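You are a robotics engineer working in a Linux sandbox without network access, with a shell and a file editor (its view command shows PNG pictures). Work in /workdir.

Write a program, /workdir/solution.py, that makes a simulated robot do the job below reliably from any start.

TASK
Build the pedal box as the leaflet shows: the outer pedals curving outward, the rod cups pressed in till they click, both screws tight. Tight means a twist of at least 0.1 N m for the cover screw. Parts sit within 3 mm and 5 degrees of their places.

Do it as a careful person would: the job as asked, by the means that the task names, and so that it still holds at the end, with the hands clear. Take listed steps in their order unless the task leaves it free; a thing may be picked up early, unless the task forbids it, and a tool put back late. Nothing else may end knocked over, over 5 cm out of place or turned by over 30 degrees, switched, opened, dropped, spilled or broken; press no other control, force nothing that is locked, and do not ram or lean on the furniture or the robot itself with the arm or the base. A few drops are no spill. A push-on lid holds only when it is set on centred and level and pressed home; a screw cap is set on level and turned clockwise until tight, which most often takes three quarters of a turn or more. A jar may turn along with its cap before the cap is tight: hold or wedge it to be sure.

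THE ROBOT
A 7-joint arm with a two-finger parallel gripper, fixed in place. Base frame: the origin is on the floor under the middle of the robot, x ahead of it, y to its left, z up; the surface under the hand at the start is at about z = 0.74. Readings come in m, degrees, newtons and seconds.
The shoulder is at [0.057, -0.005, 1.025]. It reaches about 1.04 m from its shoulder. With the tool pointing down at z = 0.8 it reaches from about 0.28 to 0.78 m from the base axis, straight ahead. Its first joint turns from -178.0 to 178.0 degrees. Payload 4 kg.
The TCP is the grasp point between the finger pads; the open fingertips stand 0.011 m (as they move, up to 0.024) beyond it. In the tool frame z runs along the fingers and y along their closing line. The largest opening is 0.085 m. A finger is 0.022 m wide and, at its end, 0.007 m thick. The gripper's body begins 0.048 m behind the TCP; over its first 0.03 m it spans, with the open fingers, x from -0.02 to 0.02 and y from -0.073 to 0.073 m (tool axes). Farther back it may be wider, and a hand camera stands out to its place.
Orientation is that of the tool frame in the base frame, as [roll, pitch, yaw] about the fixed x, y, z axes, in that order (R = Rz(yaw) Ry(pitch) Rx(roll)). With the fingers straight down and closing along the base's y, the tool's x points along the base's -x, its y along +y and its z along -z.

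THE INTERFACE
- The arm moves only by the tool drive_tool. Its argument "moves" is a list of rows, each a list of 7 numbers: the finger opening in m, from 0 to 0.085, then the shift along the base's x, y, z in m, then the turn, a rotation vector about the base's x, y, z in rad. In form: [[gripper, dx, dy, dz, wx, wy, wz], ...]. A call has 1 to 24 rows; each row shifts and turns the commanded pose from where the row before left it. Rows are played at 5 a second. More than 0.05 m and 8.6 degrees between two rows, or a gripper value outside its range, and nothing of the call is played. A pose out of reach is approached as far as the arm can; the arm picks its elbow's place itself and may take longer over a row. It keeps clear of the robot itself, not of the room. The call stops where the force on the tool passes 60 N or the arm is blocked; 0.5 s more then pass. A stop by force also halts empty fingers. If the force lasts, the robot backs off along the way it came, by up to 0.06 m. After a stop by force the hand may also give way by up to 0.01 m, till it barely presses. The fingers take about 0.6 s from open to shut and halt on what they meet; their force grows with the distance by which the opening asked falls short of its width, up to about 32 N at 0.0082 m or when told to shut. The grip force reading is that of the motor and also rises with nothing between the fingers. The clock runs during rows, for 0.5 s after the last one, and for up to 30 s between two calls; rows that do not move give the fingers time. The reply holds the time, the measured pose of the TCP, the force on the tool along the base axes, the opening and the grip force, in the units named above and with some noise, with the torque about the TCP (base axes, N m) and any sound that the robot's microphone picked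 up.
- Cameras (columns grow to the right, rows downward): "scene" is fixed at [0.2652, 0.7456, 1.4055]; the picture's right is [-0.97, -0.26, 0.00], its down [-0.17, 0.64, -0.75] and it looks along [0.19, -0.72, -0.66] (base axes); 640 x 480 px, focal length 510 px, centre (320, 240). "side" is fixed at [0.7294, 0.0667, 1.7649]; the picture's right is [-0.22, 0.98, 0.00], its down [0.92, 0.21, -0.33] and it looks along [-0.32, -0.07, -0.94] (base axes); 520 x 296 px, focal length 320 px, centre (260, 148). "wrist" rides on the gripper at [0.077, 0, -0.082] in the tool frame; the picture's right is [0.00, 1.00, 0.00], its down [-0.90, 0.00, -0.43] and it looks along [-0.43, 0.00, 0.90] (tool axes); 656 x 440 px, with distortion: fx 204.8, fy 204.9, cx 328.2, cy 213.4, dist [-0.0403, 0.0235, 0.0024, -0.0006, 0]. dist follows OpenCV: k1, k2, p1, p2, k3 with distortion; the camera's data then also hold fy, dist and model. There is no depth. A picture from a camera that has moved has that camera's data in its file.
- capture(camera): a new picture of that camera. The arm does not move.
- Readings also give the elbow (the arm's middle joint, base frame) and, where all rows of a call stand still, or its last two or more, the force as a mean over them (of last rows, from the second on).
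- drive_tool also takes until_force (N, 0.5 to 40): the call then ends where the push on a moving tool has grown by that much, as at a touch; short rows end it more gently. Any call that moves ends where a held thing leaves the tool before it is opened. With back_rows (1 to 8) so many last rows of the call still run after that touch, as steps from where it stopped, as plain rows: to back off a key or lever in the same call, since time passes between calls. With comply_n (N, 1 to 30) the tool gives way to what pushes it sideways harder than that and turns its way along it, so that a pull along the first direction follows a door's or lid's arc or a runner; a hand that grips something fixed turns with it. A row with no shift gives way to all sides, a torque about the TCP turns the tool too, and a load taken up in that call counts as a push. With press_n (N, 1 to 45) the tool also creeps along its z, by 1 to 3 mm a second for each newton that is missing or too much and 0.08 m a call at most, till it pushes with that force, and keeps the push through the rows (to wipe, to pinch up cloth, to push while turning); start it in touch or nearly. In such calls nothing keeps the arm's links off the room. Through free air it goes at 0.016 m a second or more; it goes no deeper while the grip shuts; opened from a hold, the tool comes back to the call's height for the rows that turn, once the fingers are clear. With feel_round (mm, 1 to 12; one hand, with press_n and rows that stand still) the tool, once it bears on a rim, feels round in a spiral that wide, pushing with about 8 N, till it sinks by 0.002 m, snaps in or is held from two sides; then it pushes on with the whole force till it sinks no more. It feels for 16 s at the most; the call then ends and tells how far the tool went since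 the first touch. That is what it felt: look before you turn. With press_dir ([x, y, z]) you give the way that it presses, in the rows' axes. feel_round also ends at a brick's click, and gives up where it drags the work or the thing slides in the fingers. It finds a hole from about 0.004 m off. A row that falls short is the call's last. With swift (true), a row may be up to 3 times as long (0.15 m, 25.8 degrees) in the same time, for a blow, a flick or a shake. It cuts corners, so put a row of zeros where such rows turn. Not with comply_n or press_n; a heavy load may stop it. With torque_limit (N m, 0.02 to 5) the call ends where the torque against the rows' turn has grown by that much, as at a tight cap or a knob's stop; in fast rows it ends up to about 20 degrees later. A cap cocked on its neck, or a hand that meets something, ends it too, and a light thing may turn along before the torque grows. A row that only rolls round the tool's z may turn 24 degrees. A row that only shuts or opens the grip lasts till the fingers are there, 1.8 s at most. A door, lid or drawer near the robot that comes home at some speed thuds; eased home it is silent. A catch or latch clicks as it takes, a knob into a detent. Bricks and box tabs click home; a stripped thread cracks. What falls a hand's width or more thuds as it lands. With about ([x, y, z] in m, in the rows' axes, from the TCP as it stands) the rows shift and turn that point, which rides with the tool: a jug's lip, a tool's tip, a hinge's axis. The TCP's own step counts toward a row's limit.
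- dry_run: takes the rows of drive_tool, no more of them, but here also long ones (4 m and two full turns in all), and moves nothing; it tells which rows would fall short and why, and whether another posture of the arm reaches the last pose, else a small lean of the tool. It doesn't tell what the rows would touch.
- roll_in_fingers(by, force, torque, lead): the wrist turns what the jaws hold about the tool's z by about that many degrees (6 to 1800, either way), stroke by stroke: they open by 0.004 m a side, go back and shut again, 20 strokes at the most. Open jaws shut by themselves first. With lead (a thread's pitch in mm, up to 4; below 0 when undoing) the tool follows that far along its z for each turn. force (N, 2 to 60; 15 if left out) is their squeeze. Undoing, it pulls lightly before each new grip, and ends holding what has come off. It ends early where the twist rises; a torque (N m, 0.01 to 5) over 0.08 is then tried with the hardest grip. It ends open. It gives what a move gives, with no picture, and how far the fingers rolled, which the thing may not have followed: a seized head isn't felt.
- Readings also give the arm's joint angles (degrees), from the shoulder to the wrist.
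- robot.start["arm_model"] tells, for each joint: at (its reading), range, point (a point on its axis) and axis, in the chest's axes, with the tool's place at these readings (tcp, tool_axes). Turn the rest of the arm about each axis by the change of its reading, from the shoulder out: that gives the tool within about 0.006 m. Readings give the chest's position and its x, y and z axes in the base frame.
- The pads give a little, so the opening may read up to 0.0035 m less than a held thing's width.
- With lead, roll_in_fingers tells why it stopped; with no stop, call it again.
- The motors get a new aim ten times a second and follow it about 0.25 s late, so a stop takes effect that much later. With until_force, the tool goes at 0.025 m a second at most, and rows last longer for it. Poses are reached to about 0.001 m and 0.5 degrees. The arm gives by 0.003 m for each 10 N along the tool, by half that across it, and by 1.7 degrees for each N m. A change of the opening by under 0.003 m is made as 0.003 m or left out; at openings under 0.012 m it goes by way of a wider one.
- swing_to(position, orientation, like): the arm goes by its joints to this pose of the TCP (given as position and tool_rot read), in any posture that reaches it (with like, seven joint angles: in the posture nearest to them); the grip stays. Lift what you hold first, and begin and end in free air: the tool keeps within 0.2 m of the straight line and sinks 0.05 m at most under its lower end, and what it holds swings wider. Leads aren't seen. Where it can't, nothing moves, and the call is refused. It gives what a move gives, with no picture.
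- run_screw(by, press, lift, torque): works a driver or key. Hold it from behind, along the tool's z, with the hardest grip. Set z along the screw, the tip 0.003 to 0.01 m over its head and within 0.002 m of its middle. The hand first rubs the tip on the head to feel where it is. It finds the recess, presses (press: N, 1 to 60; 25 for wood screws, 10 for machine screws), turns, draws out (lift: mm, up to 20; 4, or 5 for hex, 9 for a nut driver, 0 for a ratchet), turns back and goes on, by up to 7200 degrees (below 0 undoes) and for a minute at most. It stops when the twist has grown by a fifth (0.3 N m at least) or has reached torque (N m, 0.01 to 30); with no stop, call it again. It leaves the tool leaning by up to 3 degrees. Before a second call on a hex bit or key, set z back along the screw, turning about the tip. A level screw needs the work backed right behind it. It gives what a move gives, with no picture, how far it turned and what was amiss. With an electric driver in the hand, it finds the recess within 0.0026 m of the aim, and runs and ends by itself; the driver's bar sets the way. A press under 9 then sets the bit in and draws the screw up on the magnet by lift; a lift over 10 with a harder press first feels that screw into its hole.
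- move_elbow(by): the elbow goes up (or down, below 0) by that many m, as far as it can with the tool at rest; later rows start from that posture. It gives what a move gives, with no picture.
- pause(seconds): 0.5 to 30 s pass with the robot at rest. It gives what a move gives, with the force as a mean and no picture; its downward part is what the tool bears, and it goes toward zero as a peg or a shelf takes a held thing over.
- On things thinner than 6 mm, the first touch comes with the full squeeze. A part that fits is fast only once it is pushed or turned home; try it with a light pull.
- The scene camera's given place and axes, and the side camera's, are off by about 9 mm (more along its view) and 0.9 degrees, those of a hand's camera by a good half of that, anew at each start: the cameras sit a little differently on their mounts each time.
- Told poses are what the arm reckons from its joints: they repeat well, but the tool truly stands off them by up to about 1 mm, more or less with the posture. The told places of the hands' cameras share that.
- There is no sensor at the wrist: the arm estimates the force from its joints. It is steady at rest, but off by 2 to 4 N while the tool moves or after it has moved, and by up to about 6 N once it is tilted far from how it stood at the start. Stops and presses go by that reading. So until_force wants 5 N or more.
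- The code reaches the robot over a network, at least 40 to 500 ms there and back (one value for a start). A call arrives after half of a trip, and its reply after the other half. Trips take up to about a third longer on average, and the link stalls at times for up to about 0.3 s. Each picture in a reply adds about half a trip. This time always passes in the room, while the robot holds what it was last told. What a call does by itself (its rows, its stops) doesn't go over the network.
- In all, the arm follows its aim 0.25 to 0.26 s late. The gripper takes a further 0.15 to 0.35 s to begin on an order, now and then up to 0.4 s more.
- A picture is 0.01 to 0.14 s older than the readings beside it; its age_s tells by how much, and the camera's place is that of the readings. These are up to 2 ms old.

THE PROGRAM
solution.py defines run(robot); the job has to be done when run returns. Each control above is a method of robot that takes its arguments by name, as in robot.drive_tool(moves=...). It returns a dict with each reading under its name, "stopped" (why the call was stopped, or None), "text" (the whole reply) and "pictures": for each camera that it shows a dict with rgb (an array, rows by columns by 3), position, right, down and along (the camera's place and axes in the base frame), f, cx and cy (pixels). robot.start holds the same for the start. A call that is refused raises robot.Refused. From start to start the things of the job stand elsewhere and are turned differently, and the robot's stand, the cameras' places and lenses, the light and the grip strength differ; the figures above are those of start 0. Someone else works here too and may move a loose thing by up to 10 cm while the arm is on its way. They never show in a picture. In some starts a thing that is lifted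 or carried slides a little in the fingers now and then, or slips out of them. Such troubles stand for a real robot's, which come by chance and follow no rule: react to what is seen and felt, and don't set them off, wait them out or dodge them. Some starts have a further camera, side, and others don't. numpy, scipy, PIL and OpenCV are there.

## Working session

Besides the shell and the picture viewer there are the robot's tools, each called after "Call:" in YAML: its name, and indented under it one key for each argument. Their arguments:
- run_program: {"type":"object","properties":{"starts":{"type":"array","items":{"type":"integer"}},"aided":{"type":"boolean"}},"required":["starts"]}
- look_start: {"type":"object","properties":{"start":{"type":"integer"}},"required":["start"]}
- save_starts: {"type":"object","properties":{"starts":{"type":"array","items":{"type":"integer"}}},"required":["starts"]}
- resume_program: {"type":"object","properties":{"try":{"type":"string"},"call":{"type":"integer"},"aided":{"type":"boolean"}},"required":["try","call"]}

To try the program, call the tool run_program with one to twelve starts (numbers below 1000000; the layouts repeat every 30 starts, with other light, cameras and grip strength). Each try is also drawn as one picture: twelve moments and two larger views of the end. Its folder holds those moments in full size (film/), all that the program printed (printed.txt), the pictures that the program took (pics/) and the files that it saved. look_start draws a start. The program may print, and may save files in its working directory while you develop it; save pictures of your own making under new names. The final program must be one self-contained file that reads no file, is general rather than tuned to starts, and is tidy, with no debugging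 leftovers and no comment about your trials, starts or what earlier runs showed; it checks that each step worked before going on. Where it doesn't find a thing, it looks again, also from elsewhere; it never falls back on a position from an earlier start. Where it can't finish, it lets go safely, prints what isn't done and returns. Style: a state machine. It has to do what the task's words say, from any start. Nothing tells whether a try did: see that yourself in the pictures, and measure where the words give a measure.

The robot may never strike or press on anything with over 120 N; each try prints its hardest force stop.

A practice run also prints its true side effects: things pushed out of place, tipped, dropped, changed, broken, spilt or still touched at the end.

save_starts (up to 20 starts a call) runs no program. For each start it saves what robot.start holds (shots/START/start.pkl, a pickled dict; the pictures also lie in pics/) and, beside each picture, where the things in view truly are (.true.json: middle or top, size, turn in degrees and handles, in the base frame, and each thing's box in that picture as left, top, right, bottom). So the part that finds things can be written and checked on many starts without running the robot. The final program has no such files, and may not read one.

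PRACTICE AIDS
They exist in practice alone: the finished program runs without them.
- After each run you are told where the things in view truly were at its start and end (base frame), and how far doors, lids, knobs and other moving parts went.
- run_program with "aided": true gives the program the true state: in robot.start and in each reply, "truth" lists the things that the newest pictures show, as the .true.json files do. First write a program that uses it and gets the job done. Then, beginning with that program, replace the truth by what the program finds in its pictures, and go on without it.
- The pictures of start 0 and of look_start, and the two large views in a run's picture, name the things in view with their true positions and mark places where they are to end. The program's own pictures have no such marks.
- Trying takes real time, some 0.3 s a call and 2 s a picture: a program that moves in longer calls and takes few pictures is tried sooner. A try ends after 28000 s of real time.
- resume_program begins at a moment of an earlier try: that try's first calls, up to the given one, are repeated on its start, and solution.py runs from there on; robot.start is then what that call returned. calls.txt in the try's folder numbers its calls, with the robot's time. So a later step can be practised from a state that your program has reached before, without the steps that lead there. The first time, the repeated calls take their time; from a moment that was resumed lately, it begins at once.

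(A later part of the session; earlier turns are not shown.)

```bash
sed -n 760,1270p /workdir/solution.py
```

```text
    def shares(self, points, *_):
        return super().shares(points, self.family)

    def worth(self, view, points):
        rays = (points - view.eye).reshape(-1, 3)
        depth, colour = trace(self.scene, view.eye, unit(rays))
        telling = (depth > np.linalg.norm(rays, axis=1)) & ~self.alike[colour]
        return super().worth(view, points) * telling.reshape(points.shape[:-1])


# ---------------------------------------------------------------- the things and where they are

class Kind:
    """A sort of thing. The pads close along `across`, or across the z axis of a round thing, on two of its `contacts`,
    and then read within `reading`; in its seat they stay over its `floor` (all in mm). It lies on a table at `rest`."""

    def __init__(self, name, shape, family, width=0, reading=(0, 0), contacts=(), floor=-999, across=None,
                 rest=np.eye(4), leans=(0,), rolls=(0,)):
        self.name, self.shape, self.family = name, shape, family
        self.width, self.reading, self.contacts, self.floor = (np.array(v) / 1000 for v in (width, reading, contacts, floor))
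        self.across, self.rest, self.leans, self.rolls = across, rest, leans, rolls
        self.round = across is None


def on_axis(*heights):
    return [(0, 0, z) for z in heights]


LEANS = (0, -10, 10, -20, 20, -35, 35, -45, 45, -55)
ROLLS = (0, -6, 6, -12, 12, -17, 17)
BOX = Kind("box", box_shape(), "green", across=X)
BLOCK = Kind("parts block", Shape(block((-105, 105), (-18, 18), (0.5, 22), "wood")), "warm", across=Y)
COVER = Kind("cover", cover_shape(), "warm", 29, (25, 32), [(-6, 0, 36), (6, 0, 36)], 28, Y)
PEDALS = [Kind(name, pedal_shape(bend), "warm", 18, (15, 20.5), [(0, y, 8) for y in (-45, -33)], 2.5, X, rolls=ROLLS[:5])
          for name, bend in (("soft pedal", -1), ("middle pedal", 0), ("sustain pedal", 1))]
DRIVER = Kind("screwdriver", driver_shape(), "green", 34, (28, 37), on_axis(148, 160),
              rest=axis_pose((0, 0, 0.0066), 0, 3.2), leans=(-56, -52, -46, -25, 0, 20), rolls=(0, -10, 10, -18, 18, -26, 26))
FELT = Kind("felt", Shape(lathe(((0, 11), (18, 11)), "red")), "red", 22, (13, 23.5), on_axis(14, 16), 10.5,
            rest=axis_pose((0, 0, 0), 0, 90), leans=LEANS)
CUP = Kind("rod cup", cup_shape(), "black", 18, (9, 20), on_axis(1.5, 4, 6.5, 9, 11.5, 14), 1.0,
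           rest=axis_pose((0, 0, 0.009), 0, 0), leans=LEANS, rolls=ROLLS)
SCREW = Kind("screw", screw_shape(), "steel", 10.5, (8, 12), on_axis(1.2, 1.4), -9,
             rest=axis_pose((0, 0, 0.0052), 0, 8), leans=LEANS, rolls=ROLLS[:3])
LARGE = [BOX, COVER, BLOCK, DRIVER, *PEDALS]
PARTS = [FELT, CUP, SCREW, COVER, *PEDALS]
COUNTS = {**dict.fromkeys(LARGE, 1), FELT: 3, CUP: 3, SCREW: 2}
LEAST_SCORE = 0.33
PERCHES = (0.008, 0.028, 0.058)
FELT_LYING, FELT_FLIPPED = axis_pose((0, 0, 0.011), 0, 0), pose((0, 0, 0.018), rot(X, 180))
# The pitches at which small things come to rest, and the range of heights of their middles.
LOOSE_POSES = {FELT: ((90, 0), (0.007, 0.013)), CUP: (range(-90, 91, 30), (0.007, 0.026)), SCREW: ((8, -90), (0.003, 0.013))}
PERCHED_POSES = {FELT: LOOSE_POSES[CUP], CUP: LOOSE_POSES[CUP], SCREW: ((8,), (0.003, 0.005))}

FELT_SEATS = [pose((x / 1000, -0.025, 0.010)) for x in LANES]
PEDAL_SEATS = [pose((x / 1000, 0.0175, 0.028)) for x in LANES]
CUP_SEAT = pose((0, 0.058, 0.015))
COVER_SEAT = pose((0, 0, 0.056))
SCREW_SEATS = [pose((x, 0, 0.015)) for x in (-0.116, 0.116)]


class Thing:
    """One thing. Once it is built in, it rides on its `base` at the `seat`. One that has fallen onto other things
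    has the height of its `perch` over the table."""

    def __init__(self, kind, T, perch=0):
        self.kind, self.shape, self.perch = kind, kind.shape, perch
        self.base, self.seat, self.own = None, None, T
        self.run_down = self.tight = False

    @property
    def T(self):
        return self.base.T @ self.own if self.base else self.own

    @T.setter
    def T(self, T):
        self.own = inv(self.base.T) @ T if self.base else T

    @property
    def middle(self):
        return apply(self.T, self.shape.middle)

    @property
    def slack(self):
        return TUMBLED if self.perch else FLAT

    def build_in(self, base, seat, T):
        self.base, self.seat, self.perch = base, seat, 0
        self.T = T


class World:
    """What is on the bench."""

    def __init__(self):
        self.things, self.doubted, self.grasps, self.homes = [], [], [], {}
        self.clutter, self.beyond = np.zeros((1, 1), np.float32), None

    def all(self, *kinds):
        return [thing for thing in self.things if thing.kind in kinds]

    def one(self, kind):
        if not self.all(kind):
            raise Trouble(f"the {kind.name} is not to be seen")
        return self.all(kind)[0]

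    def loose(self, *kinds):
        return [thing for thing in self.all(*kinds) if not thing.base]

    def seated(self, base, seat):
        return next((thing for thing in self.things if thing.base is base and thing.seat is seat), None)

    def missing(self):
        return [kind.name for kind in COUNTS if self.wanted(kind)]

    def scene(self, *without, near=None):
        return [(thing.shape, thing.T) for thing in self.things if thing not in without
                and (near is None or np.linalg.norm(thing.middle - near.middle) < thing.shape.radius + near.shape.radius + 0.06)]

    def footprint(self, margin, *without):
        return cv2.dilate(relief(self.scene(*without), CELL), disc(margin)) > 0

    def within(self, cells, *kinds):
        """The loose things of some kinds that reach into a set of cells."""
        return [thing for thing in self.loose(*kinds) if relief([(thing.shape, thing.T)], CELL)[cells].any()]

    def around(self, thing, margin, *kinds):
        """The other loose things of some kinds that come within so many cells of a thing."""
        cells = cv2.dilate(relief([(thing.shape, thing.T)], CELL), disc(margin)) > 0
        return [other for other in self.within(cells, *kinds) if other is not thing]

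    def riders(self, thing, *without):
        """What is built into a thing, or into those."""
        direct = [other for other in self.things if other.base is thing and other not in without]
        return direct + [rider for other in direct for rider in self.riders(other, *without)]

    def doubt(self, thing):
        """Count a part as loose again. It goes back to its seat if the next survey finds it nowhere else."""
        self.doubted.append((thing, thing.base, thing.seat, thing.own))
        thing.build_in(None, None, thing.T)
        thing.perch, thing.run_down = thing.T[2, 3] - TABLE, False

    def match(self, thing, views, T, slack=FLAT, without=(), reaches=(6, 3, 2)):
        """The pose near T at which a thing and its riders fit the views, and how well."""
        riders = self.riders(thing, *without)
        return fit(views, thing.shape, T, slack, self.scene(thing, *riders, *without, near=Thing(thing.kind, T)),
                   reaches=reaches, riders=[(rider.shape, inv(thing.T) @ rider.T) for rider in riders if rider.kind in LARGE])

    def refit(self, thing, views, slack=FLAT, least=0.4, without=()):
        """Correct a thing's pose by the views, if they show it there."""
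        T, support = self.match(thing, views, thing.T, slack, without)
        if (support or 0) < least - 0.12 * (thing.kind in (BOX, BLOCK)):
            return False
        thing.T = T
        return True

    def find_large(self, views, least):
        """Keep the large things that are where they were, and search for the others."""
        survey = Survey(views)
        for thing in self.loose(*LARGE):
            if not self.refit(thing, nearest(views, thing.T, 8), thing.slack, least + 0.04):
                if thing.kind is BOX:
                    self.follow_box(survey)
                else:
                    self.things.remove(thing)
        for kinds in ([BOX], [COVER], [BLOCK], [DRIVER], PEDALS):
            self.admit([pair for kind in kinds if self.wanted(kind) for pair in self.search(survey, Thing(kind, np.eye(4)))],
                       least - 0.15 * (kinds[0] in (BOX, BLOCK)))
        return survey

    def search(self, survey, thing, anchor=None):
        """Pairs of a support and a Thing, for the places where a large thing, or its rider `anchor`, may be."""
        anchor, found = anchor or thing, []
        offset = inv(thing.T) @ anchor.T
        rest = shifted(thing.kind.rest @ offset, thing.perch * Z)
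        taken = self.footprint(2, thing, *self.riders(thing)) & (not thing.perch)
        for T in survey.flat_guesses(anchor.shape, rest, anchor.kind.family, taken, 5):
            T, support = self.match(thing, nearest(survey.views, T, 8), T @ inv(offset), thing.slack, reaches=(8, 4, 2))
            found.append((support or 0, Thing(thing.kind, T, thing.perch)))
        return found

    def follow_box(self, survey):
        """Find the box again, with all that is built into it."""
        box = self.one(BOX)
        found = [pair for anchor in (box, *self.riders(box)) if anchor.kind in LARGE for pair in self.search(survey, box, anchor)]
        if found:
            box.T = max(found, key=lambda pair: pair[0])[1].T

    def explain(self, survey, kind, place, *hints, without=(), perch=0):
        """The Thing of a small kind that best explains what is seen near a place, with a score for it."""
        pitches, heights = (PERCHED_POSES if perch else LOOSE_POSES)[kind]
        guesses, fill = survey.round_guesses(kind.shape, kind.family, place, pitches, np.add(heights, perch))
        views, tumbles = nearest(survey.views, guesses[0], 6), len(pitches) > 2
        others, found = self.scene(*without, near=Thing(kind, guesses[0])), [(0, guesses[0])]
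        for T in [*hints, *guesses[:5 if kind is SCREW else 9]] if fill > 0.3 else ():
            start, slack = (T, TUMBLED) if tumbles else (resting(kind, T, perch), FLAT)
            T, support = fit(views, kind.shape, start, slack, others, reaches=(3, 2, 2))
            found.append(((support or 0) * fill * (1.3 if kind is FELT and abs(T[2, 2]) > 0.9 else 1), T))
        score, T = max(found, key=lambda pair: pair[0])
        if kind is FELT and T[2, 2] < 0:
            T = T @ FELT_FLIPPED
        for pitch in (0, -90, 90) if tumbles and score else ():
            R = axis_pose((0, 0, 0), heading(T[:3, 2]), pitch)[:3, :3]
            rest = resting(kind, pose(apply(T, kind.shape.middle) - R @ kind.shape.middle, R), perch)
            if np.linalg.norm((rest - T) @ [*kind.shape.middle, 1]) < 0.003 and rest[:3, 2] @ T[:3, 2] > 0.98:
                T = fit(views, kind.shape, rest, FLAT, others, reaches=(3, 2))[0]
        return score * (1.22 if perch else 1), Thing(kind, T, perch)

    def confirm(self, thing, views):
        """Correct a loose thing's pose by close views; tells whether it is there."""
        if thing.kind in LARGE:
            return self.refit(thing, views, thing.slack)
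        if thing.perch:
            survey = Rummage(views, self.scene(thing, near=thing), thing.kind.family)
        else:
            survey = Survey(views, self.scene(thing, *self.loose(*PEDALS), near=thing))
        score, found = self.explain(survey, thing.kind, thing.middle[:2], thing.T, without=[thing], perch=thing.perch)
        if score > LEAST_SCORE:
            thing.T = found.T
        return score > LEAST_SCORE

    def toppled(self, screw, views):
        """Whether a screw that should be in its hole rather lies on the cover."""
        survey, perch = Rummage(views, self.scene(screw, near=screw), SCREW.family), (screw.base.T @ screw.seat)[2, 3] - TABLE
        return self.explain(survey, SCREW, screw.middle[:2], without=[screw], perch=perch)[0] > LEAST_SCORE

    def wanted(self, kind):
        return COUNTS[kind] - len(self.all(kind))

    def admit(self, found, least=LEAST_SCORE):
        """Add the best of some pairs of a score and a Thing."""
        for score, thing in sorted(found, key=lambda pair: -pair[0]):
            alike, apart = (PEDALS, 0.03) if thing.kind in PEDALS else ([thing.kind], 0.012)
            if score > least and self.wanted(thing.kind) and all(
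                    np.linalg.norm(thing.middle - other.middle) > apart for other in self.all(*alike)):
                self.things.append(thing)

    def find_small(self, survey, kind, taken):
        """Search the table for the loose things of a small kind."""
        if self.wanted(kind):
            fields = [survey.layer(k, kind.family) * ~(taken | self.beyond) for k in ((0,) if kind is SCREW else (1, 2))]
            self.admit([self.explain(survey, kind, place) for place in spots(fields, self.wanted(kind) + 5)])

    def find_perched(self, views, kind):
        """Search for things of a small kind that have fallen onto or into other things."""
        survey, radius = Rummage(views, self.scene(), kind.family), kind.width / 2.2
        perches = cv2.dilate(relief(self.scene(), CELL), disc(round(radius / CELL / 2)))
        field, near = np.zeros_like(perches), cv2.dilate(perches, disc(6)) > 0
        field[near] = survey.shares(bench_grid(CELL, TABLE + radius)[near] + np.outer(perches[near], Z), kind.family)[0]
        self.admit([self.explain(survey, kind, place, perch=perches[tuple(((place - CORNER) / CELL).round().astype(int))] + 1e-4)
                    for place in spots([field], self.wanted(kind) + 3)])

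    def take_stock(self, views):
        """Find all that is loose anew, and the clutter."""
        if not views[0].camera.tuned:
            tune_camera(views)
        self.things = [thing for thing in self.things if thing.base or thing.kind in LARGE]
        survey = self.find_large(views, 0.5)
        for perch in PERCHES:
            self.admit([pair for kind in (COVER, DRIVER, *PEDALS) if self.wanted(kind)
                        for pair in self.search(survey, Thing(kind, np.eye(4), perch))], 0.52)
        survey = Survey(views, self.scene(*self.loose(*PEDALS)))
        self.beyond = survey.beyond()
        for kind in (FELT, CUP):
            self.find_small(survey, kind, self.footprint(1, *self.all(*PEDALS)))
        survey = Survey(views, self.scene())
        cluttered = survey.clutter(self.footprint(2), self.beyond)
        self.clutter = survey.heights(cluttered)
        self.find_small(survey, SCREW, self.footprint(2) | ndimage.binary_dilation(cluttered, disc(2)))
        for kind in (FELT, CUP, SCREW):
            if self.wanted(kind):
                self.find_perched(views, kind)
        while self.doubted:
            thing, base, seat, own = self.doubted.pop()
            if self.wanted(thing.kind):
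                thing.build_in(base, seat, base.T @ own)
                self.things.append(thing)


def tune_camera(views):
    """Learn how the camera sees the table's colour, and how it sits on its mount: first roughly, so that the views
    agree best on where the brass and wood lie, then by the borders of the large parts."""
    camera, survey = views[0].camera, Survey(views)
    colours = np.concatenate([view.bench_colours() for view in views])
    camera.hue = densest(np.log(colours / colours[:, 1:2]), 0.02)
    points = bench_grid(CELL, TABLE + 0.01)
    points = points[cv2.dilate(survey.shares(points, "warm")[0], disc(6)) > 0.7][::3]

    def blur(shift):
        camera.correction = pose(shift)
        shares = survey.shares(points, "warm")[0]
        return -(shares ** 3).sum() / shares.sum()

    blur(optimize.minimize(blur, np.zeros(3), method="Nelder-Mead",
                           options={"initial_simplex": 0.006 * np.eye(4)[:, 1:], "xatol": 0.0005, "fatol": 1}).x)
    for least in (0.25, 0.35, 0.45):
        rough = World()
        rough.find_large(views, least)
        calibrate(camera, views, [(thing.shape, thing.T) for thing in (rough.one(BOX), *rough.all(COVER, *PEDALS))])
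    camera.tuned = True


def resting(kind, T, perch=0):
    """A round thing's pose, set down so that it just touches the table or its perch."""
    return shifted(T, (TABLE + perch - apply(T, kind.shape.corners)[:, 2].min()) * Z)


# ---------------------------------------------------------------- planning

MARGINS = (0, 2, 4, 8, 14)
CRAMPING = (math.inf, 14, 5, 2, 0.6, 0)
CRUISE = 0.075
FLATTEST = -0.55
TIP_GAP = 0.0007
RELEASE = 0.005
GAPS = ((0.005, 0), (0.0025, 1.5))
SLANT_PRICE, REPEAT_PRICE = 7, 4
NOTCH, QUARTER, LONGEST_STROKE = 10, 9, 11
OVER_BOX = pose((0, 0, 0.14))


@lru_cache(maxsize=None)
def hand_points(opening_mm):
    return hand_shape(opening_mm).cloud(lambda p: 0.0025 if p[2] > -0.02 else 0.005 if p[2] > -0.09 else 0.014)


class Room:
    """Heights of the clutter and of a scene, widened by each of the MARGINS (mm)."""

    def __init__(self, scene, clutter):
        heights = relief(scene, 0.001)
        heights = np.maximum(heights, cv2.resize(clutter, heights.shape[::-1], interpolation=cv2.INTER_NEAREST))
        widened = [cv2.dilate(heights, disc(margin)) for margin in MARGINS]
        self.levels = np.stack([h + (h > 0) * np.float32(margin / 3000) for h, margin in zip(widened, MARGINS)], axis=-1)

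    def gaps(self, points):
        """How far points are above what lies under them, for each margin."""
        cells = np.clip(((points[..., :2] - CORNER) * 1000 + 0.5).astype(int), 0, np.array(self.levels.shape[:2]) - 1)
        return points[..., 2:] - TABLE - self.levels[cells[..., 0], cells[..., 1]]

    def rise(self, points):
        """How far points have to rise to travel freely."""
        return max(TABLE + CRUISE - points[:, 2].min(), 0.012 - self.gaps(points)[:, -1].min())

    def cramping(self, T, opening):
        """A price for how near the hand comes to anything; its body has to keep farther off than its fingers."""
        points = hand_points(round(opening * 1000))
        gaps, fingers = self.gaps(apply(T, points)), points[:, 2] > -0.06
        clear = (gaps[fingers].min(axis=0) > 0).sum(), (gaps[~fingers].min(axis=0) > 0.004).sum()
        return CRAMPING[max(0, min(clear[0], clear[1] - (clear[1] < len(MARGINS))))]

    def above(self, T, points):
        """The pose straight over T from which the tool's `points` travel freely."""
        return shifted(T, max(0, self.rise(apply(T, points))) * Z)


@dataclass
class Goal:
    """A pose for a thing, the lowest that the fingertips may come there, and a price."""
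    T: np.ndarray
    floor: float
    price: float = 0


@dataclass
class Grip:
    """Tool axes to close on a thing with, its pose and width in the pads, the points they should cover, and a price."""
    R: np.ndarray
    held: np.ndarray
    width: float
    contacts: np.ndarray
    price: float


@dataclass
class Move:
    """A way to carry a thing: the tool's pose and opening to take it, its pose in the tool, and where it goes."""
    thing: Thing
    grip: Grip
    grasp: np.ndarray
    opening: float
    hold: np.ndarray
    goal: np.ndarray
    goals: list
    taking: float
    cost: float

    @property
    def reading(self):
        """The range of openings at which the fingers hold the thing."""
        return self.thing.kind.reading if self.grip.width == self.thing.kind.width else (0.003, self.grip.width + 0.002)


def seat_goals(kind, T):
    """The poses in which a thing fills the seat T."""
    return [Goal(T @ pose(R=rot(Z, yaw)), T[2, 3] + kind.floor) for yaw in range(0, 360, 15 if kind.round else 180 if kind is COVER else 360)]


def lying_goals(T, price=0):
    """A pose on the table, and its twin for a round thing that lies on its other side."""
    return [Goal(T @ pose(R=rot(Z, spin)), TABLE + TIP_GAP / 2, price) for spin in (0, 180)]


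def feet_zone(box, margin):
    """The cells under the feet of the fitted pedals."""
    local = apply(inv(box.T), bench_grid(CELL, TABLE))
    return (np.abs(local[..., 0]) < 0.1 + margin) & (local[..., 1] < 0) & (local[..., 1] > -0.15 - margin)


class Planner:
    """Finds ways to take one thing and to set it down."""

    def __init__(self, world, arm, thing):
        self.world, self.arm, self.thing, self.kind = world, arm, thing, thing.kind
        self.room = Room(world.scene(thing), world.clutter)

    def strain(self, T, *openings):
        """A price for having the hand at T."""
        posture = T[2, 2] < FLATTEST and self.arm.posture(shifted(T, CRUISE * Z), T)
        return posture[0] + max(self.room.cramping(T, opening) for opening in openings) if posture else math.inf

    def square_grips(self, T):
        """Grips that close squarely on the thing at T."""
        kind, rolls = self.kind, self.kind.rolls
        if not kind.round:
            yaws = heading(T[:3, :3] @ kind.across) + np.array([-90, 90])
        elif abs(T[2, 2]) > 0.9:
            yaws, rolls = range(0, 360, 15), [0]
        else:
            yaws = heading(T[:3, 2]) + np.array([0, 180])
        for roll, yaw in itertools.product(rolls, yaws):
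            tilt = rot(level(yaw), roll)
            held = self.squared(T, tilt @ level(yaw + 90))
            for lean in kind.leans:
                yield Grip(tilt @ hand_axes(yaw, lean), held, kind.width, apply(held, kind.contacts), abs(roll) / 2)

    def slanted_grips(self, T):
        """Grips from any other side on a small lying thing, which may turn in them; they only serve to shift it."""
        held, shape = self.squared(T, level(heading(T[:3, 2]) + 90)), self.kind.shape
        body, corners = apply(held, shape.solids[0].corners), apply(held, shape.corners)
        for yaw in heading(T[:3, 2]) + np.setdiff1d(np.arange(15, 360, 15), [180]):
            closing = level(yaw + 90)
            contacts = np.array([body[reach > reach.max() - 0.001].mean(axis=0) for reach in (body @ closing, -body @ closing)])
            width = 2 * np.abs((corners - contacts.mean(axis=0)) @ closing).max()
            for lean in self.kind.leans:
                yield Grip(hand_axes(yaw, lean), held, width, contacts, SLANT_PRICE + 200 * (width - self.kind.width))

    def squared(self, T, closing):
        """The thing's pose once pads that close along `closing` have lined it up."""
        if self.kind.round:
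            x = unit(np.cross(closing, T[:3, 2]))
            R = np.array([x, closing, np.cross(x, closing)]).T
        else:
            across = T[:3, :3] @ self.kind.across
            R = Rotation.from_rotvec(np.cross(across, closing * np.sign(across @ closing))).as_matrix() @ T[:3, :3]
        middle = self.kind.contacts.mean(axis=0)
        return pose(apply(T, middle) - R @ middle, R)

    def seat_pads(self, grip, opening, goal):
        """Where the TCP should be for the pads to cover two of the contacts best; and a price."""
        R, tip, middle = grip.R, fingertip(self.kind.width), grip.contacts.mean(axis=0)
        x, z = (v.ravel() for v in np.meshgrid(np.arange(-0.014, 0.0141, 0.001), np.arange(tip - 0.02, tip + 0.003, 0.0005)))
        places, local = middle - np.outer(x, R[:, 0]) - np.outer(z, R[:, 2]), (grip.contacts - middle) @ R
        depth = np.sort(np.minimum(0.011 - np.abs(local[:, :1] + x), tip - z - local[:, 2:]), axis=0)[-2]
        tips = np.array([(u, side * (opening / 2 + v), tip) for u in (-0.011, 0, 0.011) for v in (0, 0.0075) for side in (-1, 1)]) @ R.T
        up = (goal.T @ inv(grip.held))[2]
        fair = (depth > 0.0012) & (places[:, 2] + tips[:, 2].min() > TABLE + TIP_GAP)
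        fair &= places @ up[:3] + up[3] + (tips @ up[:3]).min() > goal.floor
        if not fair.any():
            return middle, math.inf
        price = (np.maximum(0, 0.006 - depth) ** 2 * 1.2e5 + np.abs(x) * 20 + (tip - z) * 10)[fair]
        clear = (self.room.gaps(places[fair] + tips[:, None]) > TIP_GAP).all(axis=0).sum(axis=1)
        k = np.argmin(price + np.array(CRAMPING)[clear])
        return places[fair][k], price[k] if clear[k] else math.inf

    def repeats(self, grip):
        """How often much the same grip has been tried at this place."""
        return sum((T[:3, :3] * grip.R).sum() > 2.6 and math.dist(T[:3, 3], grip.contacts[0]) < 0.03 for T in self.world.grasps)

    def best(self, T, goals, ends=None):
        """The cheapest Move from T to one of the goals, or None. A dict of `ends` is shared by quick searches, which
        try plain grips only."""
        if not goals:
            return None
        quick, best, least = ends is not None, None, math.inf
        ends, ups, grips = ends if quick else {}, np.array([goal.T[2, :3] for goal in goals]), self.square_grips(T)
        if self.kind is FELT and abs(T[2, 2]) < 0.9:
            grips = itertools.chain(grips, self.square_grips(T @ FELT_FLIPPED))
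        if self.kind not in LARGE and abs(T[2, 2]) < 0.9 and abs(ups[0, 2]) < 0.9:
            grips = itertools.chain(grips, self.slanted_grips(T))
        for grip, (gap, fee) in itertools.product(grips, GAPS):
            price = grip.price + fee + REPEAT_PRICE * max(0, self.repeats(grip) - 1)
            opening, slopes = grip.width + 2 * gap, ups @ grip.held[:3, :3].T @ grip.R[:, 2]
            if price >= least or quick and price or slopes.min() > FLATTEST:
                continue
            place, shallow = self.seat_pads(grip, opening, goals[slopes.argmin()])
            grasp, taking = pose(place, grip.R), price + shallow
            if taking >= least or (taking := taking + self.strain(grasp, opening, self.kind.width)) >= least:
                continue
            hold = inv(grasp) @ grip.held
            key = (hold.round(3) + 0).tobytes()
            if key not in ends:
                ends[key] = self.end(hold, grip.width, goals)
            placing, goal = ends[key]
            if taking + placing < least:
                least = taking + placing
                best = Move(self.thing, grip, grasp, opening, hold, goal, goals, taking, least)
        return best

    def end(self, hold, width, goals):
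        """The cheapest of the goals' poses for a thing that is held so, with its price."""
```

```bash
sed -n 1270,1700p /workdir/solution.py
```

```text
        """The cheapest of the goals' poses for a thing that is held so, with its price."""
        least, choice = math.inf, None
        for goal in sorted(goals, key=lambda goal: goal.price):
            tool = goal.T @ inv(hold)
            price = goal.price + 3 * max(0, tool[2, 2] + 0.95) + 10 * max(0, tool[2, 2] + 0.8) * (tool[2, 0] < 0)
            if price < least and (price := price + self.strain(tool, width + RELEASE, self.kind.width)) < least:
                least, choice = price, goal.T
        if self.kind is DRIVER and choice is not None and choice[2, 2] > 0.9:
            least += sum(self.strokes(screw.T[:3, 3], hold)[1] for screw in self.world.all(SCREW))
        return least, choice

    def strokes(self, tip, hold):
        """Two clockwise turns of the upright driver, each as its first axes, the posture there and its degrees; and a
        price. The arm makes them with joints to spare, and between them they pass every angle of a cross recess."""
        kinematics, turns = self.arm.kinematics, [rot(Z, -yaw) for yaw in range(0, 360, NOTCH)]
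        q = np.zeros((len(turns), 3, 7))
        for row, R in zip(q, turns):
            tool = pose(tip, R) @ inv(hold)
            postures = kinematics.postures(tool, np.radians([-12, 0, 12]))
            if postures is not None and self.room.cramping(tool, self.kind.width) < CRAMPING[2]:
                row[:] = postures
        spare, q = np.minimum(kinematics.spare(q), q[..., 5] - 22).min(axis=1), q[:, 1]
        spare = np.minimum(spare, np.roll(spare, -1)) * (np.abs(q - np.roll(q, -1, axis=0)).max(axis=1) < 40)
        runs = []
        for k in range(len(turns)):
            ahead = np.roll(spare, -k)[:LONGEST_STROKE]
            length = int(np.cumprod(ahead > 6).sum())
            runs.append((length + ahead[:length].min(initial=30) / 40, {(k + i) % QUARTER for i in range(length)},
                         (turns[k], q[k], length * NOTCH)))
        first = max(runs, key=lambda run: run[0])
        second = max(runs, key=lambda run: run[0] + 10 * len(run[1] - first[1]))
        return [first[2], second[2]], (LONGEST_STROKE + 1 - first[0]) / 2 + 8 * (QUARTER - len(first[1] | second[1]))

    def parking(self):
        """The cheapest Move to a free place. A felt that cannot be stood up from where it lies is laid elsewhere."""
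        move = self.best(self.thing.T, self.sites(self.kind.rest))
        return self.best(self.thing.T, self.sites(FELT_LYING)) if self.kind is FELT and not move else move

    def sites(self, rest):
        """Goals at `rest` on the bare table, clear of the pedals' feet, from which the thing can go on to its seat."""
        world, kind = self.world, self.kind
        small = kind not in LARGE
        taken = world.footprint(0, self.thing) | (world.clutter > 0) | world.beyond | feet_zone(world.one(BOX), 0.01 * small)
        rim = int(2 * kind.shape.radius / CELL) + 4
        space = ndimage.distance_transform_edt(np.pad(~taken, rim)) * CELL
        outline = apply(rest, kind.shape.cloud(lambda _: 0.012))[:, :2]
        outline = np.unique((outline / 0.008).round(), axis=0) * 0.008
        cells = np.argwhere(~taken[::4, ::4]) * 4
        places = CORNER + cells * CELL
        penalty = 0.03 * np.linalg.norm(places - self.thing.T[:2, 3], axis=1) + 0.3 * np.maximum(0, np.linalg.norm(places, axis=1) - 0.7)
        goals = []
        for yaw in range(0, 360, 20 if small else 10):
            offsets = (outline @ rot(Z, yaw)[:2, :2].T / CELL).round().astype(int) + rim
            gaps = space[cells[:, :1] + offsets[:, 0], cells[:, 1:] + offsets[:, 1]].min(axis=1)
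            scores = np.where(gaps > 0.007, np.minimum(gaps, 0.04 if small else 0.025) - penalty, -np.inf)
            for _ in range(4):
                k = scores.argmax()
                if np.isfinite(scores[k]):
                    goals.append(lying_goals(flat_pose(*places[k], yaw) @ rest, 100 * (0.04 - scores[k]))[0])
                    scores[np.linalg.norm(places - places[k], axis=1) < 0.07] = -np.inf
        if rest[2, 2] > 0.9:
            return goals
        seats, ends = seat_goals(kind, world.one(BOX).T @ OVER_BOX), {}
        if kind is FELT:
            seats = [Goal(seat.T, TABLE) for seat in seats]
        return [turned for goal in goals if (onward := self.best(goal.T, seats, ends))
                for turned in lying_goals(goal.T, goal.price + onward.cost)]


# ---------------------------------------------------------------- moving the arm

class Arm:
    """The robot's moves and its latest readings."""

    def __init__(self, robot):
        self.robot, self.kinematics, self.camera = robot, Kinematics(robot.start), Camera()
        self.snaps, self.dropped = 0, False
        self.note(robot.start)
        self.grip = min(self.opening, 0.085)

    def note(self, reply):
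        self.reply = reply
        self.snaps += "snap" in reply["text"]
        self.dropped |= "left the tool" in reply["text"]
        self.T = pose(reply["position"], Rotation.from_euler("xyz", reply["tool_rot"], degrees=True).as_matrix())
        self.joints, self.opening = np.array(reply["joint angles"]), reply["gripper_width"]

    def posture(self, *poses):
        return self.kinematics.best(self.joints, *poses)

    def look(self):
        self.note(self.robot.pause(seconds=0.5))
        return View(self.camera, self.robot.capture(camera="wrist")["pictures"]["wrist"], self.T, self.opening)

    def drive(self, steps, **options):
        """Play rows of shifts and turns; tells whether all of them were played."""
        rows = [[self.grip, *map(float, step)] for step in steps]
        for k in range(0, len(rows), 24):
            self.note(self.robot.drive_tool(moves=rows[k:k + 24], **options))
            if self.reply["stopped"] or "out of reach" in self.reply["text"]:
                return False
        return True

    def move(self, T, step=0.025, **options):
        """Go straight to a pose; tells whether nothing stopped the tool."""
        way = np.r_[T[:3, 3] - self.T[:3, 3], turn_between(self.T, T)]
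        count = math.ceil(max(np.linalg.norm(way[:3]) / step, np.linalg.norm(way[3:]) / 0.1, 1e-3))
        return self.drive([way / count] * count, **options)

    def settle(self, T):
        """Go carefully to a pose in free air, and trim what is left over."""
        for _ in range(3):
            way = np.linalg.norm(T[:3, 3] - self.T[:3, 3])
            if way < 0.0003 and np.linalg.norm(turn_between(self.T, T)) < 0.003:
                return
            if not (self.move(T, 0.005, until_force=9) if way > 0.002 else self.move(T)):
                raise Trouble(f"the hand was stopped short of its aim ({self.reply['stopped'] or 'out of reach'})")

        self.grip, self.dropped = opening, False
        self.drive(np.zeros((2, 6)))

    def press(self, force):
        """Push straight down for a moment."""
        self.drive(np.zeros((8, 6)), press_n=force, press_dir=[0, 0, -1])

    def roll(self, degrees):
        """Roll what stands between the fingers clockwise; tells how far they rolled and whether that ended early."""
        self.note(self.robot.roll_in_fingers(by=degrees, force=15, torque=0.12, lead=0.3))
        return self.reply.get("fingers rolled", 0), bool(self.reply["stopped"])

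    def twist(self, degrees, tip, torque):
        """Press down and turn clockwise about the upright through a point, for at most one call; tells how far, and
        whether the twist rose by `torque`."""
        self.press(12)
        before = self.T
        self.drive([[0, 0, 0, 0, 0, -math.radians(3)]] * min(24, math.ceil(degrees / 3)), about=(tip - self.T[:3, 3]).tolist(),
                   press_n=12, press_dir=[0, 0, -1], torque_limit=torque)
        return math.degrees(turn_between(self.T, before)[2]), "torque" in (self.reply["stopped"] or "")

    def swing(self, T, joints):
        angles = Rotation.from_matrix(T[:3, :3]).as_euler("xyz", degrees=True)
        try:
            self.note(self.robot.swing_to(position=T[:3, 3].tolist(), orientation=angles.tolist(), like=joints.tolist()))
        except self.robot.Refused:
            self.move(T)
        if self.reply["stopped"] or np.linalg.norm(self.T[:3, 3] - T[:3, 3]) > 0.02:
            raise Trouble(f"the arm was stopped on its way ({self.reply['stopped'] or 'out of reach'})")

    def travel(self, T, joints, room, points):
        """Swing to a pose by the joints, raising the shoulder as far as it takes to keep `points` of the tool clear.
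        Where that is not enough, begin and end higher up."""
        def route(lift, step):
            up = np.eye(7)[1] * lift
            corners = [self.joints, self.joints - up, joints - up, joints]
            return np.concatenate([np.linspace(a, b, math.ceil(np.abs(b - a).max() / step) + 1)[1:]
                                   for a, b in zip(corners, corners[1:])] + [[joints]])

        def shortfall(lift):
            _, _, places, axes = self.kinematics.forward(route(lift, 4))
            return max(room.rise(points @ R.T + place) for place, R in zip(places, axes))

        lift = next((lift for lift in (0, 4, 8, 14, 22, 32, 45) if shortfall(lift) < 0.009), None)
        if lift is None:
            higher = shifted(T, 0.04 * Z)
            posture = self.kinematics.best(joints, higher, pull=1 / 30)
            if not posture or self.T[2, 3] > TABLE + 0.4 or not self.move(shifted(self.T, 0.04 * Z)):
                raise Trouble("the arm has no clear way")
            self.travel(higher, posture[1], room, points)
            return self.swing(T, joints)
        stations = route(lift, 50)[:-2]
        for q, place, R in zip(stations, *self.kinematics.forward(stations)[2:]):
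            self.swing(pose(place, R), q)
        self.swing(T, joints)


# ---------------------------------------------------------------- handling things

LOOKOUTS = [(0.44, 0.46, 270, 0), (0.50, 0.30, 270, 25), (0.40, 0.12, 270, -10), (0.52, -0.05, 270, 0),
            (0.46, -0.2, 180, -10), (0.46, 0.03, 180, -10), (0.46, 0.26, 180, -10), (0.46, 0.48, 190, -10),
            (0.66, 0.46, 190, -20), (0.70, 0.24, 180, -20), (0.72, 0.02, 180, -20), (0.70, -0.2, 170, -20),
            (0.50, -0.14, 90, 30), (0.42, 0.1, 90, 0), (0.52, 0.32, 90, 0), (0.52, 0.08, 150, -45)]
EYE = np.array([0.077, 0, -0.082])
SIGHTS = np.array([rot(Y, ahead) @ rot(X, aside) @ Z for ahead in (-22, -8, 6) for aside in (-38, -20, 0, 20, 38)])
JUST_TAKEN = (0.002, 0.0003, 0.0007, 0.01, 0.04, 0.01)
CARRIED = (0.001, 0.0003, 0.001, 0.01, 0.04, 0.01)
SETTLED = (0.002, 0.002, 0.001, 0.02, 0.02, 0.03)
UPRIGHT = (0.0007, 0.0007, 0.003, 0.02, 0.02, 0)
CENTRED = (0.001, 0.001, 0, 0, 0, 0)
PROBES = [0 * X] + [0.0013 * level(a) for a in (0, 180, 90, 270)] + [0.0023 * level(a) for a in (45, 225, 135, 315, 0, 180, 90, 270)]
# Heights over a seat (m): where a part is sure to be clear of it, where it counts as in, and where it is let go.
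ENTRIES = {FELT: (0.008, 0.002, 0), CUP: (0.012, 0.0065, 0), SCREW: (0.017, 0.005, 0.0105), COVER: (0.016, 0.0065, 0),
           **dict.fromkeys(PEDALS, (0.031, 0.008, 0))}
STANDING = 0.005
RECESS = 0.0025
TIGHT, TIGHTEST = 0.4, 0.85


def find_tip(view, T):
    """Where a view shows the black tip of the driver, which is about at T, before the bare table."""
    tip, steps = T[:3, 3], np.arange(-0.018, 0.0181, 0.00025)
    ray = unit(tip - view.eye)
    across = unit(np.cross(T[:3, 2], ray))
    along = np.cross(ray, across)
    patch = sample(view.tones, view.project(tip + steps[:, None, None] * along + steps[:, None] * across))[..., 1]
    darkest, table = (patch + (np.hypot(steps[:, None], steps) > 0.016)).argmin(), np.median(patch)
    labels, _ = ndimage.label(patch < (patch.flat[darkest] + table) / 2)
    cells = np.argwhere(labels == labels.flat[darkest])
    if len(cells) < 100 or cells[:, 0].min() == 0 or patch.flat[darkest] > 0.8 * table:
        raise Trouble("the screwdriver's tip is not to be seen")
    end = cells[:, 0].min()
    return tip + (steps[end] - 0.0004) * along + steps[cells[cells[:, 0] < end + 16, 1]].mean() * across


class Hand:
    """Looks at things, takes them and sets them down, keeping the world up to date."""

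    def __init__(self, arm, world):
        self.arm, self.world = arm, world
        self.load = None

    @property
    def room(self):
        return Room(self.world.scene(self.load and self.load.thing), self.world.clutter)

    @property
    def points(self):
        """The hand and its load, in the tool's frame."""
        points = hand_points(round(max(self.arm.opening, 0.01) * 1000))
        return np.r_[points, apply(self.load.hold, self.load.thing.shape.cloud(lambda _: 0.01))] if self.load else points

    def holds(self):
        """Tell whether there is a load; one that has left the fingers has to be found anew."""
        if self.load and (self.arm.dropped or self.arm.opening < self.load.reading[0]):
            self.world.things.remove(self.load.thing)
            self.load = None
        return bool(self.load)

    def check_load(self):
        if (load := self.load) and not self.holds():
            raise Trouble(f"the {load.thing.kind.name} has slipped out of the fingers")

    def lift(self):
        top = self.room.above(self.arm.T, self.points)
        self.arm.move(top, 0.012)
        self.check_load()

    def hover(self, T, like=None):
        """Go to the place straight over T from which the hand travels freely, in a posture `like` the given angles."""
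        room, points = self.room, self.points
        if room.rise(apply(self.arm.T, points)) > 0.002:
            self.lift()
        top = room.above(T, points)
        posture = self.arm.posture(top, T) if like is None else self.arm.kinematics.best(like, top, T, pull=1 / 30)
        if not posture:
            raise Trouble("a place is out of reach")
        self.arm.travel(top, posture[1], room, points)
        self.check_load()

    def look(self):
        view = self.arm.look()
        self.check_load()
        return view

    def stands(self, place, R):
        """Triples of a line of sight, a pose with the axes R and a worth, for close views of a place past hand and load."""
        room, points, stands = self.room, self.points, []
        hidden = np.isfinite(trace([(self.load.thing.shape, self.load.hold)] if self.load else [], EYE, SIGHTS)[0])
        for ray in SIGHTS[~hidden] @ R.T:
            for distance in np.arange(0.11, 0.4, 0.015) if ray[2] < -0.55 else ():
                T = pose(place - distance * ray - R @ EYE, R)
                if room.rise(apply(T, points)) <= 0:
                    if posture := self.arm.posture(T):
                        covered = room.gaps(place - np.outer(np.arange(0.022, 0.1, 0.004), ray))[:, 0].min() < 0
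                        stands.append((ray, T, (0.3 if covered else 1) * ray[2] ** 2 / distance / (2 + posture[0])))
                    break
        return stands

    def look_round(self, place, R, count):
        """Close views of a place from different sides, with the tool's axes R where those give a choice."""
        stands = []
        for axes in (R, *(hand_axes(heading(place) + yaw) for yaw in (180, 90, 270))):
            stands += self.stands(place, axes) if len(stands) < 3 else []
        chosen = []
        while stands and len(chosen) < count:
            chosen.append(max(stands, key=lambda stand: stand[2] * min([0.6] + [np.linalg.norm(stand[0] - other[0]) for other in chosen])))
        views = []
        for _, T, _ in chosen:
            self.hover(T)
            views.append(self.look())
        if not views:
            raise Trouble("a place cannot be looked at")
        return views

    def survey(self, shift):
        """Views of the whole bench, the first from where the hand is."""
        views = [self.look()] if self.world.things else []
        self.arm.set_grip(0.085)
        for x, y, yaw, lean in LOOKOUTS:
            R = hand_axes(yaw, lean)
            T = pose((x, y, 1.02) + shift - R @ EYE, R)
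            if posture := self.arm.posture(T):
                self.arm.travel(T, posture[1], Room(self.world.scene(), np.full((1, 1), 0.1, np.float32)), self.points)
                views.append(self.look())
        return views

    def inspect(self, thing, R):
        """Look closely at a loose thing and at the large parts round it."""
        views = self.look_round(thing.middle, R, 3)
        for other in self.world.around(thing, 25, BOX, COVER, *PEDALS):
            self.world.refit(other, views, other.slack)
        if not self.world.confirm(thing, views):
            raise Trouble(f"the {thing.kind.name} is not where it was seen")

    def tip_over(self, screw):
        """Lay a screw that stands on its head down with a nudge of the fingertips."""
        self.inspect(screw, hand_axes(heading(screw.middle) + 180))
        planner, place = Planner(self.world, self.arm, screw), screw.middle + (0.004 + fingertip(0)) * Z
        ways = [[pose(place + step * level(yaw), hand_axes(yaw)) for step in (-0.019, 0.004, 0.02)] for yaw in range(0, 360, 30)]
        prices = [sum(planner.strain(T, 0) for T in way) for way in ways]
        if min(prices) == math.inf:
            raise Trouble("a screw stands on its head where the hand cannot get at it")
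        start, end, _ = ways[np.argmin(prices)]
        self.arm.set_grip(0)
        self.hover(start)
        self.arm.settle(start)
        self.arm.settle(end)
        self.lift()

    def take(self, move):
        """Look closely at a thing, grip it and lift it; unless it turns out to lie so that the move will not do."""
        arm, world, thing = self.arm, self.world, move.thing
        world.grasps.append(move.grasp)
        self.inspect(thing, move.grasp[:3, :3])
        planned, move = move, Planner(world, arm, thing).best(thing.T, move.goals)
        if not move or move.taking > planned.taking + 10:
            return False
        arm.set_grip(move.opening)
        self.hover(move.grasp)
        arm.settle(move.grasp)
        arm.set_grip(0)
        if not move.reading[0] < arm.opening < move.reading[1]:
            arm.set_grip(move.opening)
            raise Trouble(f"the fingers did not close on the {thing.kind.name}")
        self.load = move
        world.homes.setdefault(thing.kind, move.grip.held)
        self.lift()
        self.study_load(self.look(), JUST_TAKEN)
        return True

    def study_load(self, view, slack):
        """Correct how the load sits in the fingers; a large change has to explain the picture clearly better."""
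        load, side = self.load, unit(view.tool[:3, 1] * (1, 1, 0))
        thing, axes = load.thing, np.array([np.cross(side, Z), side, Z]).T
        thing.T = view.tool @ load.hold
        others = self.world.scene(thing)
        before = fit([view], thing.shape, thing.T, np.zeros(6), others, reaches=(2,))[1] or 0
        T, support = fit([view], thing.shape, thing.T, slack, others, axes)
        change = np.linalg.norm(apply(T, thing.shape.middle) - thing.middle)
        if (support or 0) > max(0.35, before + 0.2 * (change > 0.0012)):
            thing.T, load.hold = T, inv(view.tool) @ T

    def let_go(self):
        load, self.load = self.load, None
        load.thing.T = self.arm.T @ load.hold
        self.arm.set_grip(load.grip.width + RELEASE)
        self.lift()

    def lower(self, tool, beyond):
        """Go down to a pose, or at most `beyond` it, till two touches agree; gives how high over it the tool ended."""
        heights = [math.inf]
        while len(heights) < 6:
            free = self.arm.move(shifted(tool, -beyond * Z), 0.002, until_force=6)
            self.check_load()
            heights.append(self.arm.T[2, 3] - tool[2, 3])
            if free or heights[-1] < 0.001 or heights[-2] - heights[-1] < 0.0007:
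                break
        return heights[-1]

    def put_down(self, goal):
        """Lay the load on the table."""
        load = self.load
        self.hover(goal @ inv(load.hold))
        self.study_load(self.look(), CARRIED)
        tool = goal @ inv(load.hold)
        self.arm.settle(shifted(tool, 0.006 * Z))
        self.lower(tool, 0.002)
        self.let_go()
        load.thing.T = goal
        if goal is not load.grip.held:
            load.thing.perch = 0

    def put_back(self):
        """Return the load to where it was taken from."""
        self.lift()
        self.put_down(self.load.grip.held)

    def find_box(self, place, R):
        """Look at a place on the box, and correct the box's pose and the load's."""
        load = self.load
        for axes in (R, hand_axes(heading(place) + 180)):
            views = self.look_round(place, axes, 2)
            if load:
                self.study_load(views[-1], CARRIED)
                views = [view.without(load.thing.shape, view.tool @ load.hold) for view in views]
            if self.world.refit(self.world.one(BOX), views, without=[load.thing] if load else []):
                return views
        raise Trouble("the box is not where it was seen")

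    def entries(self, aim, spread, clear, home, beyond):
        """Lower the load from `clear` over a pose, and over places that the matrix `spread` lays round it; yields the
        tool's pose for each place at which it comes down to within `home`."""
        arm = self.arm
        for probe in PROBES:
            tool = shifted(aim @ inv(self.load.hold), spread @ probe)
            arm.settle(shifted(tool, clear * Z))
            height = self.lower(tool, beyond)
            if height < home:
                yield tool
            clear = max(clear, height + 0.004)
            arm.move(shifted(arm.T, (tool[2, 3] + clear - arm.T[2, 3]) * Z))

    def put_in(self, base, seat, planned):
        """Set the load into a seat; `planned` is the pose of the base for which its goal was chosen."""
        load, thing = self.load, self.load.thing
        clear, home, _ = ENTRIES[thing.kind]
        goal = inv(planned) @ load.goal
        views = self.find_box((base.T @ seat)[:3, 3], (base.T @ goal @ inv(load.hold))[:3, :3])
        if base.base:
            self.world.refit(base, views, SETTLED, without=[thing])
        self.hover(base.T @ goal @ inv(load.hold))
```

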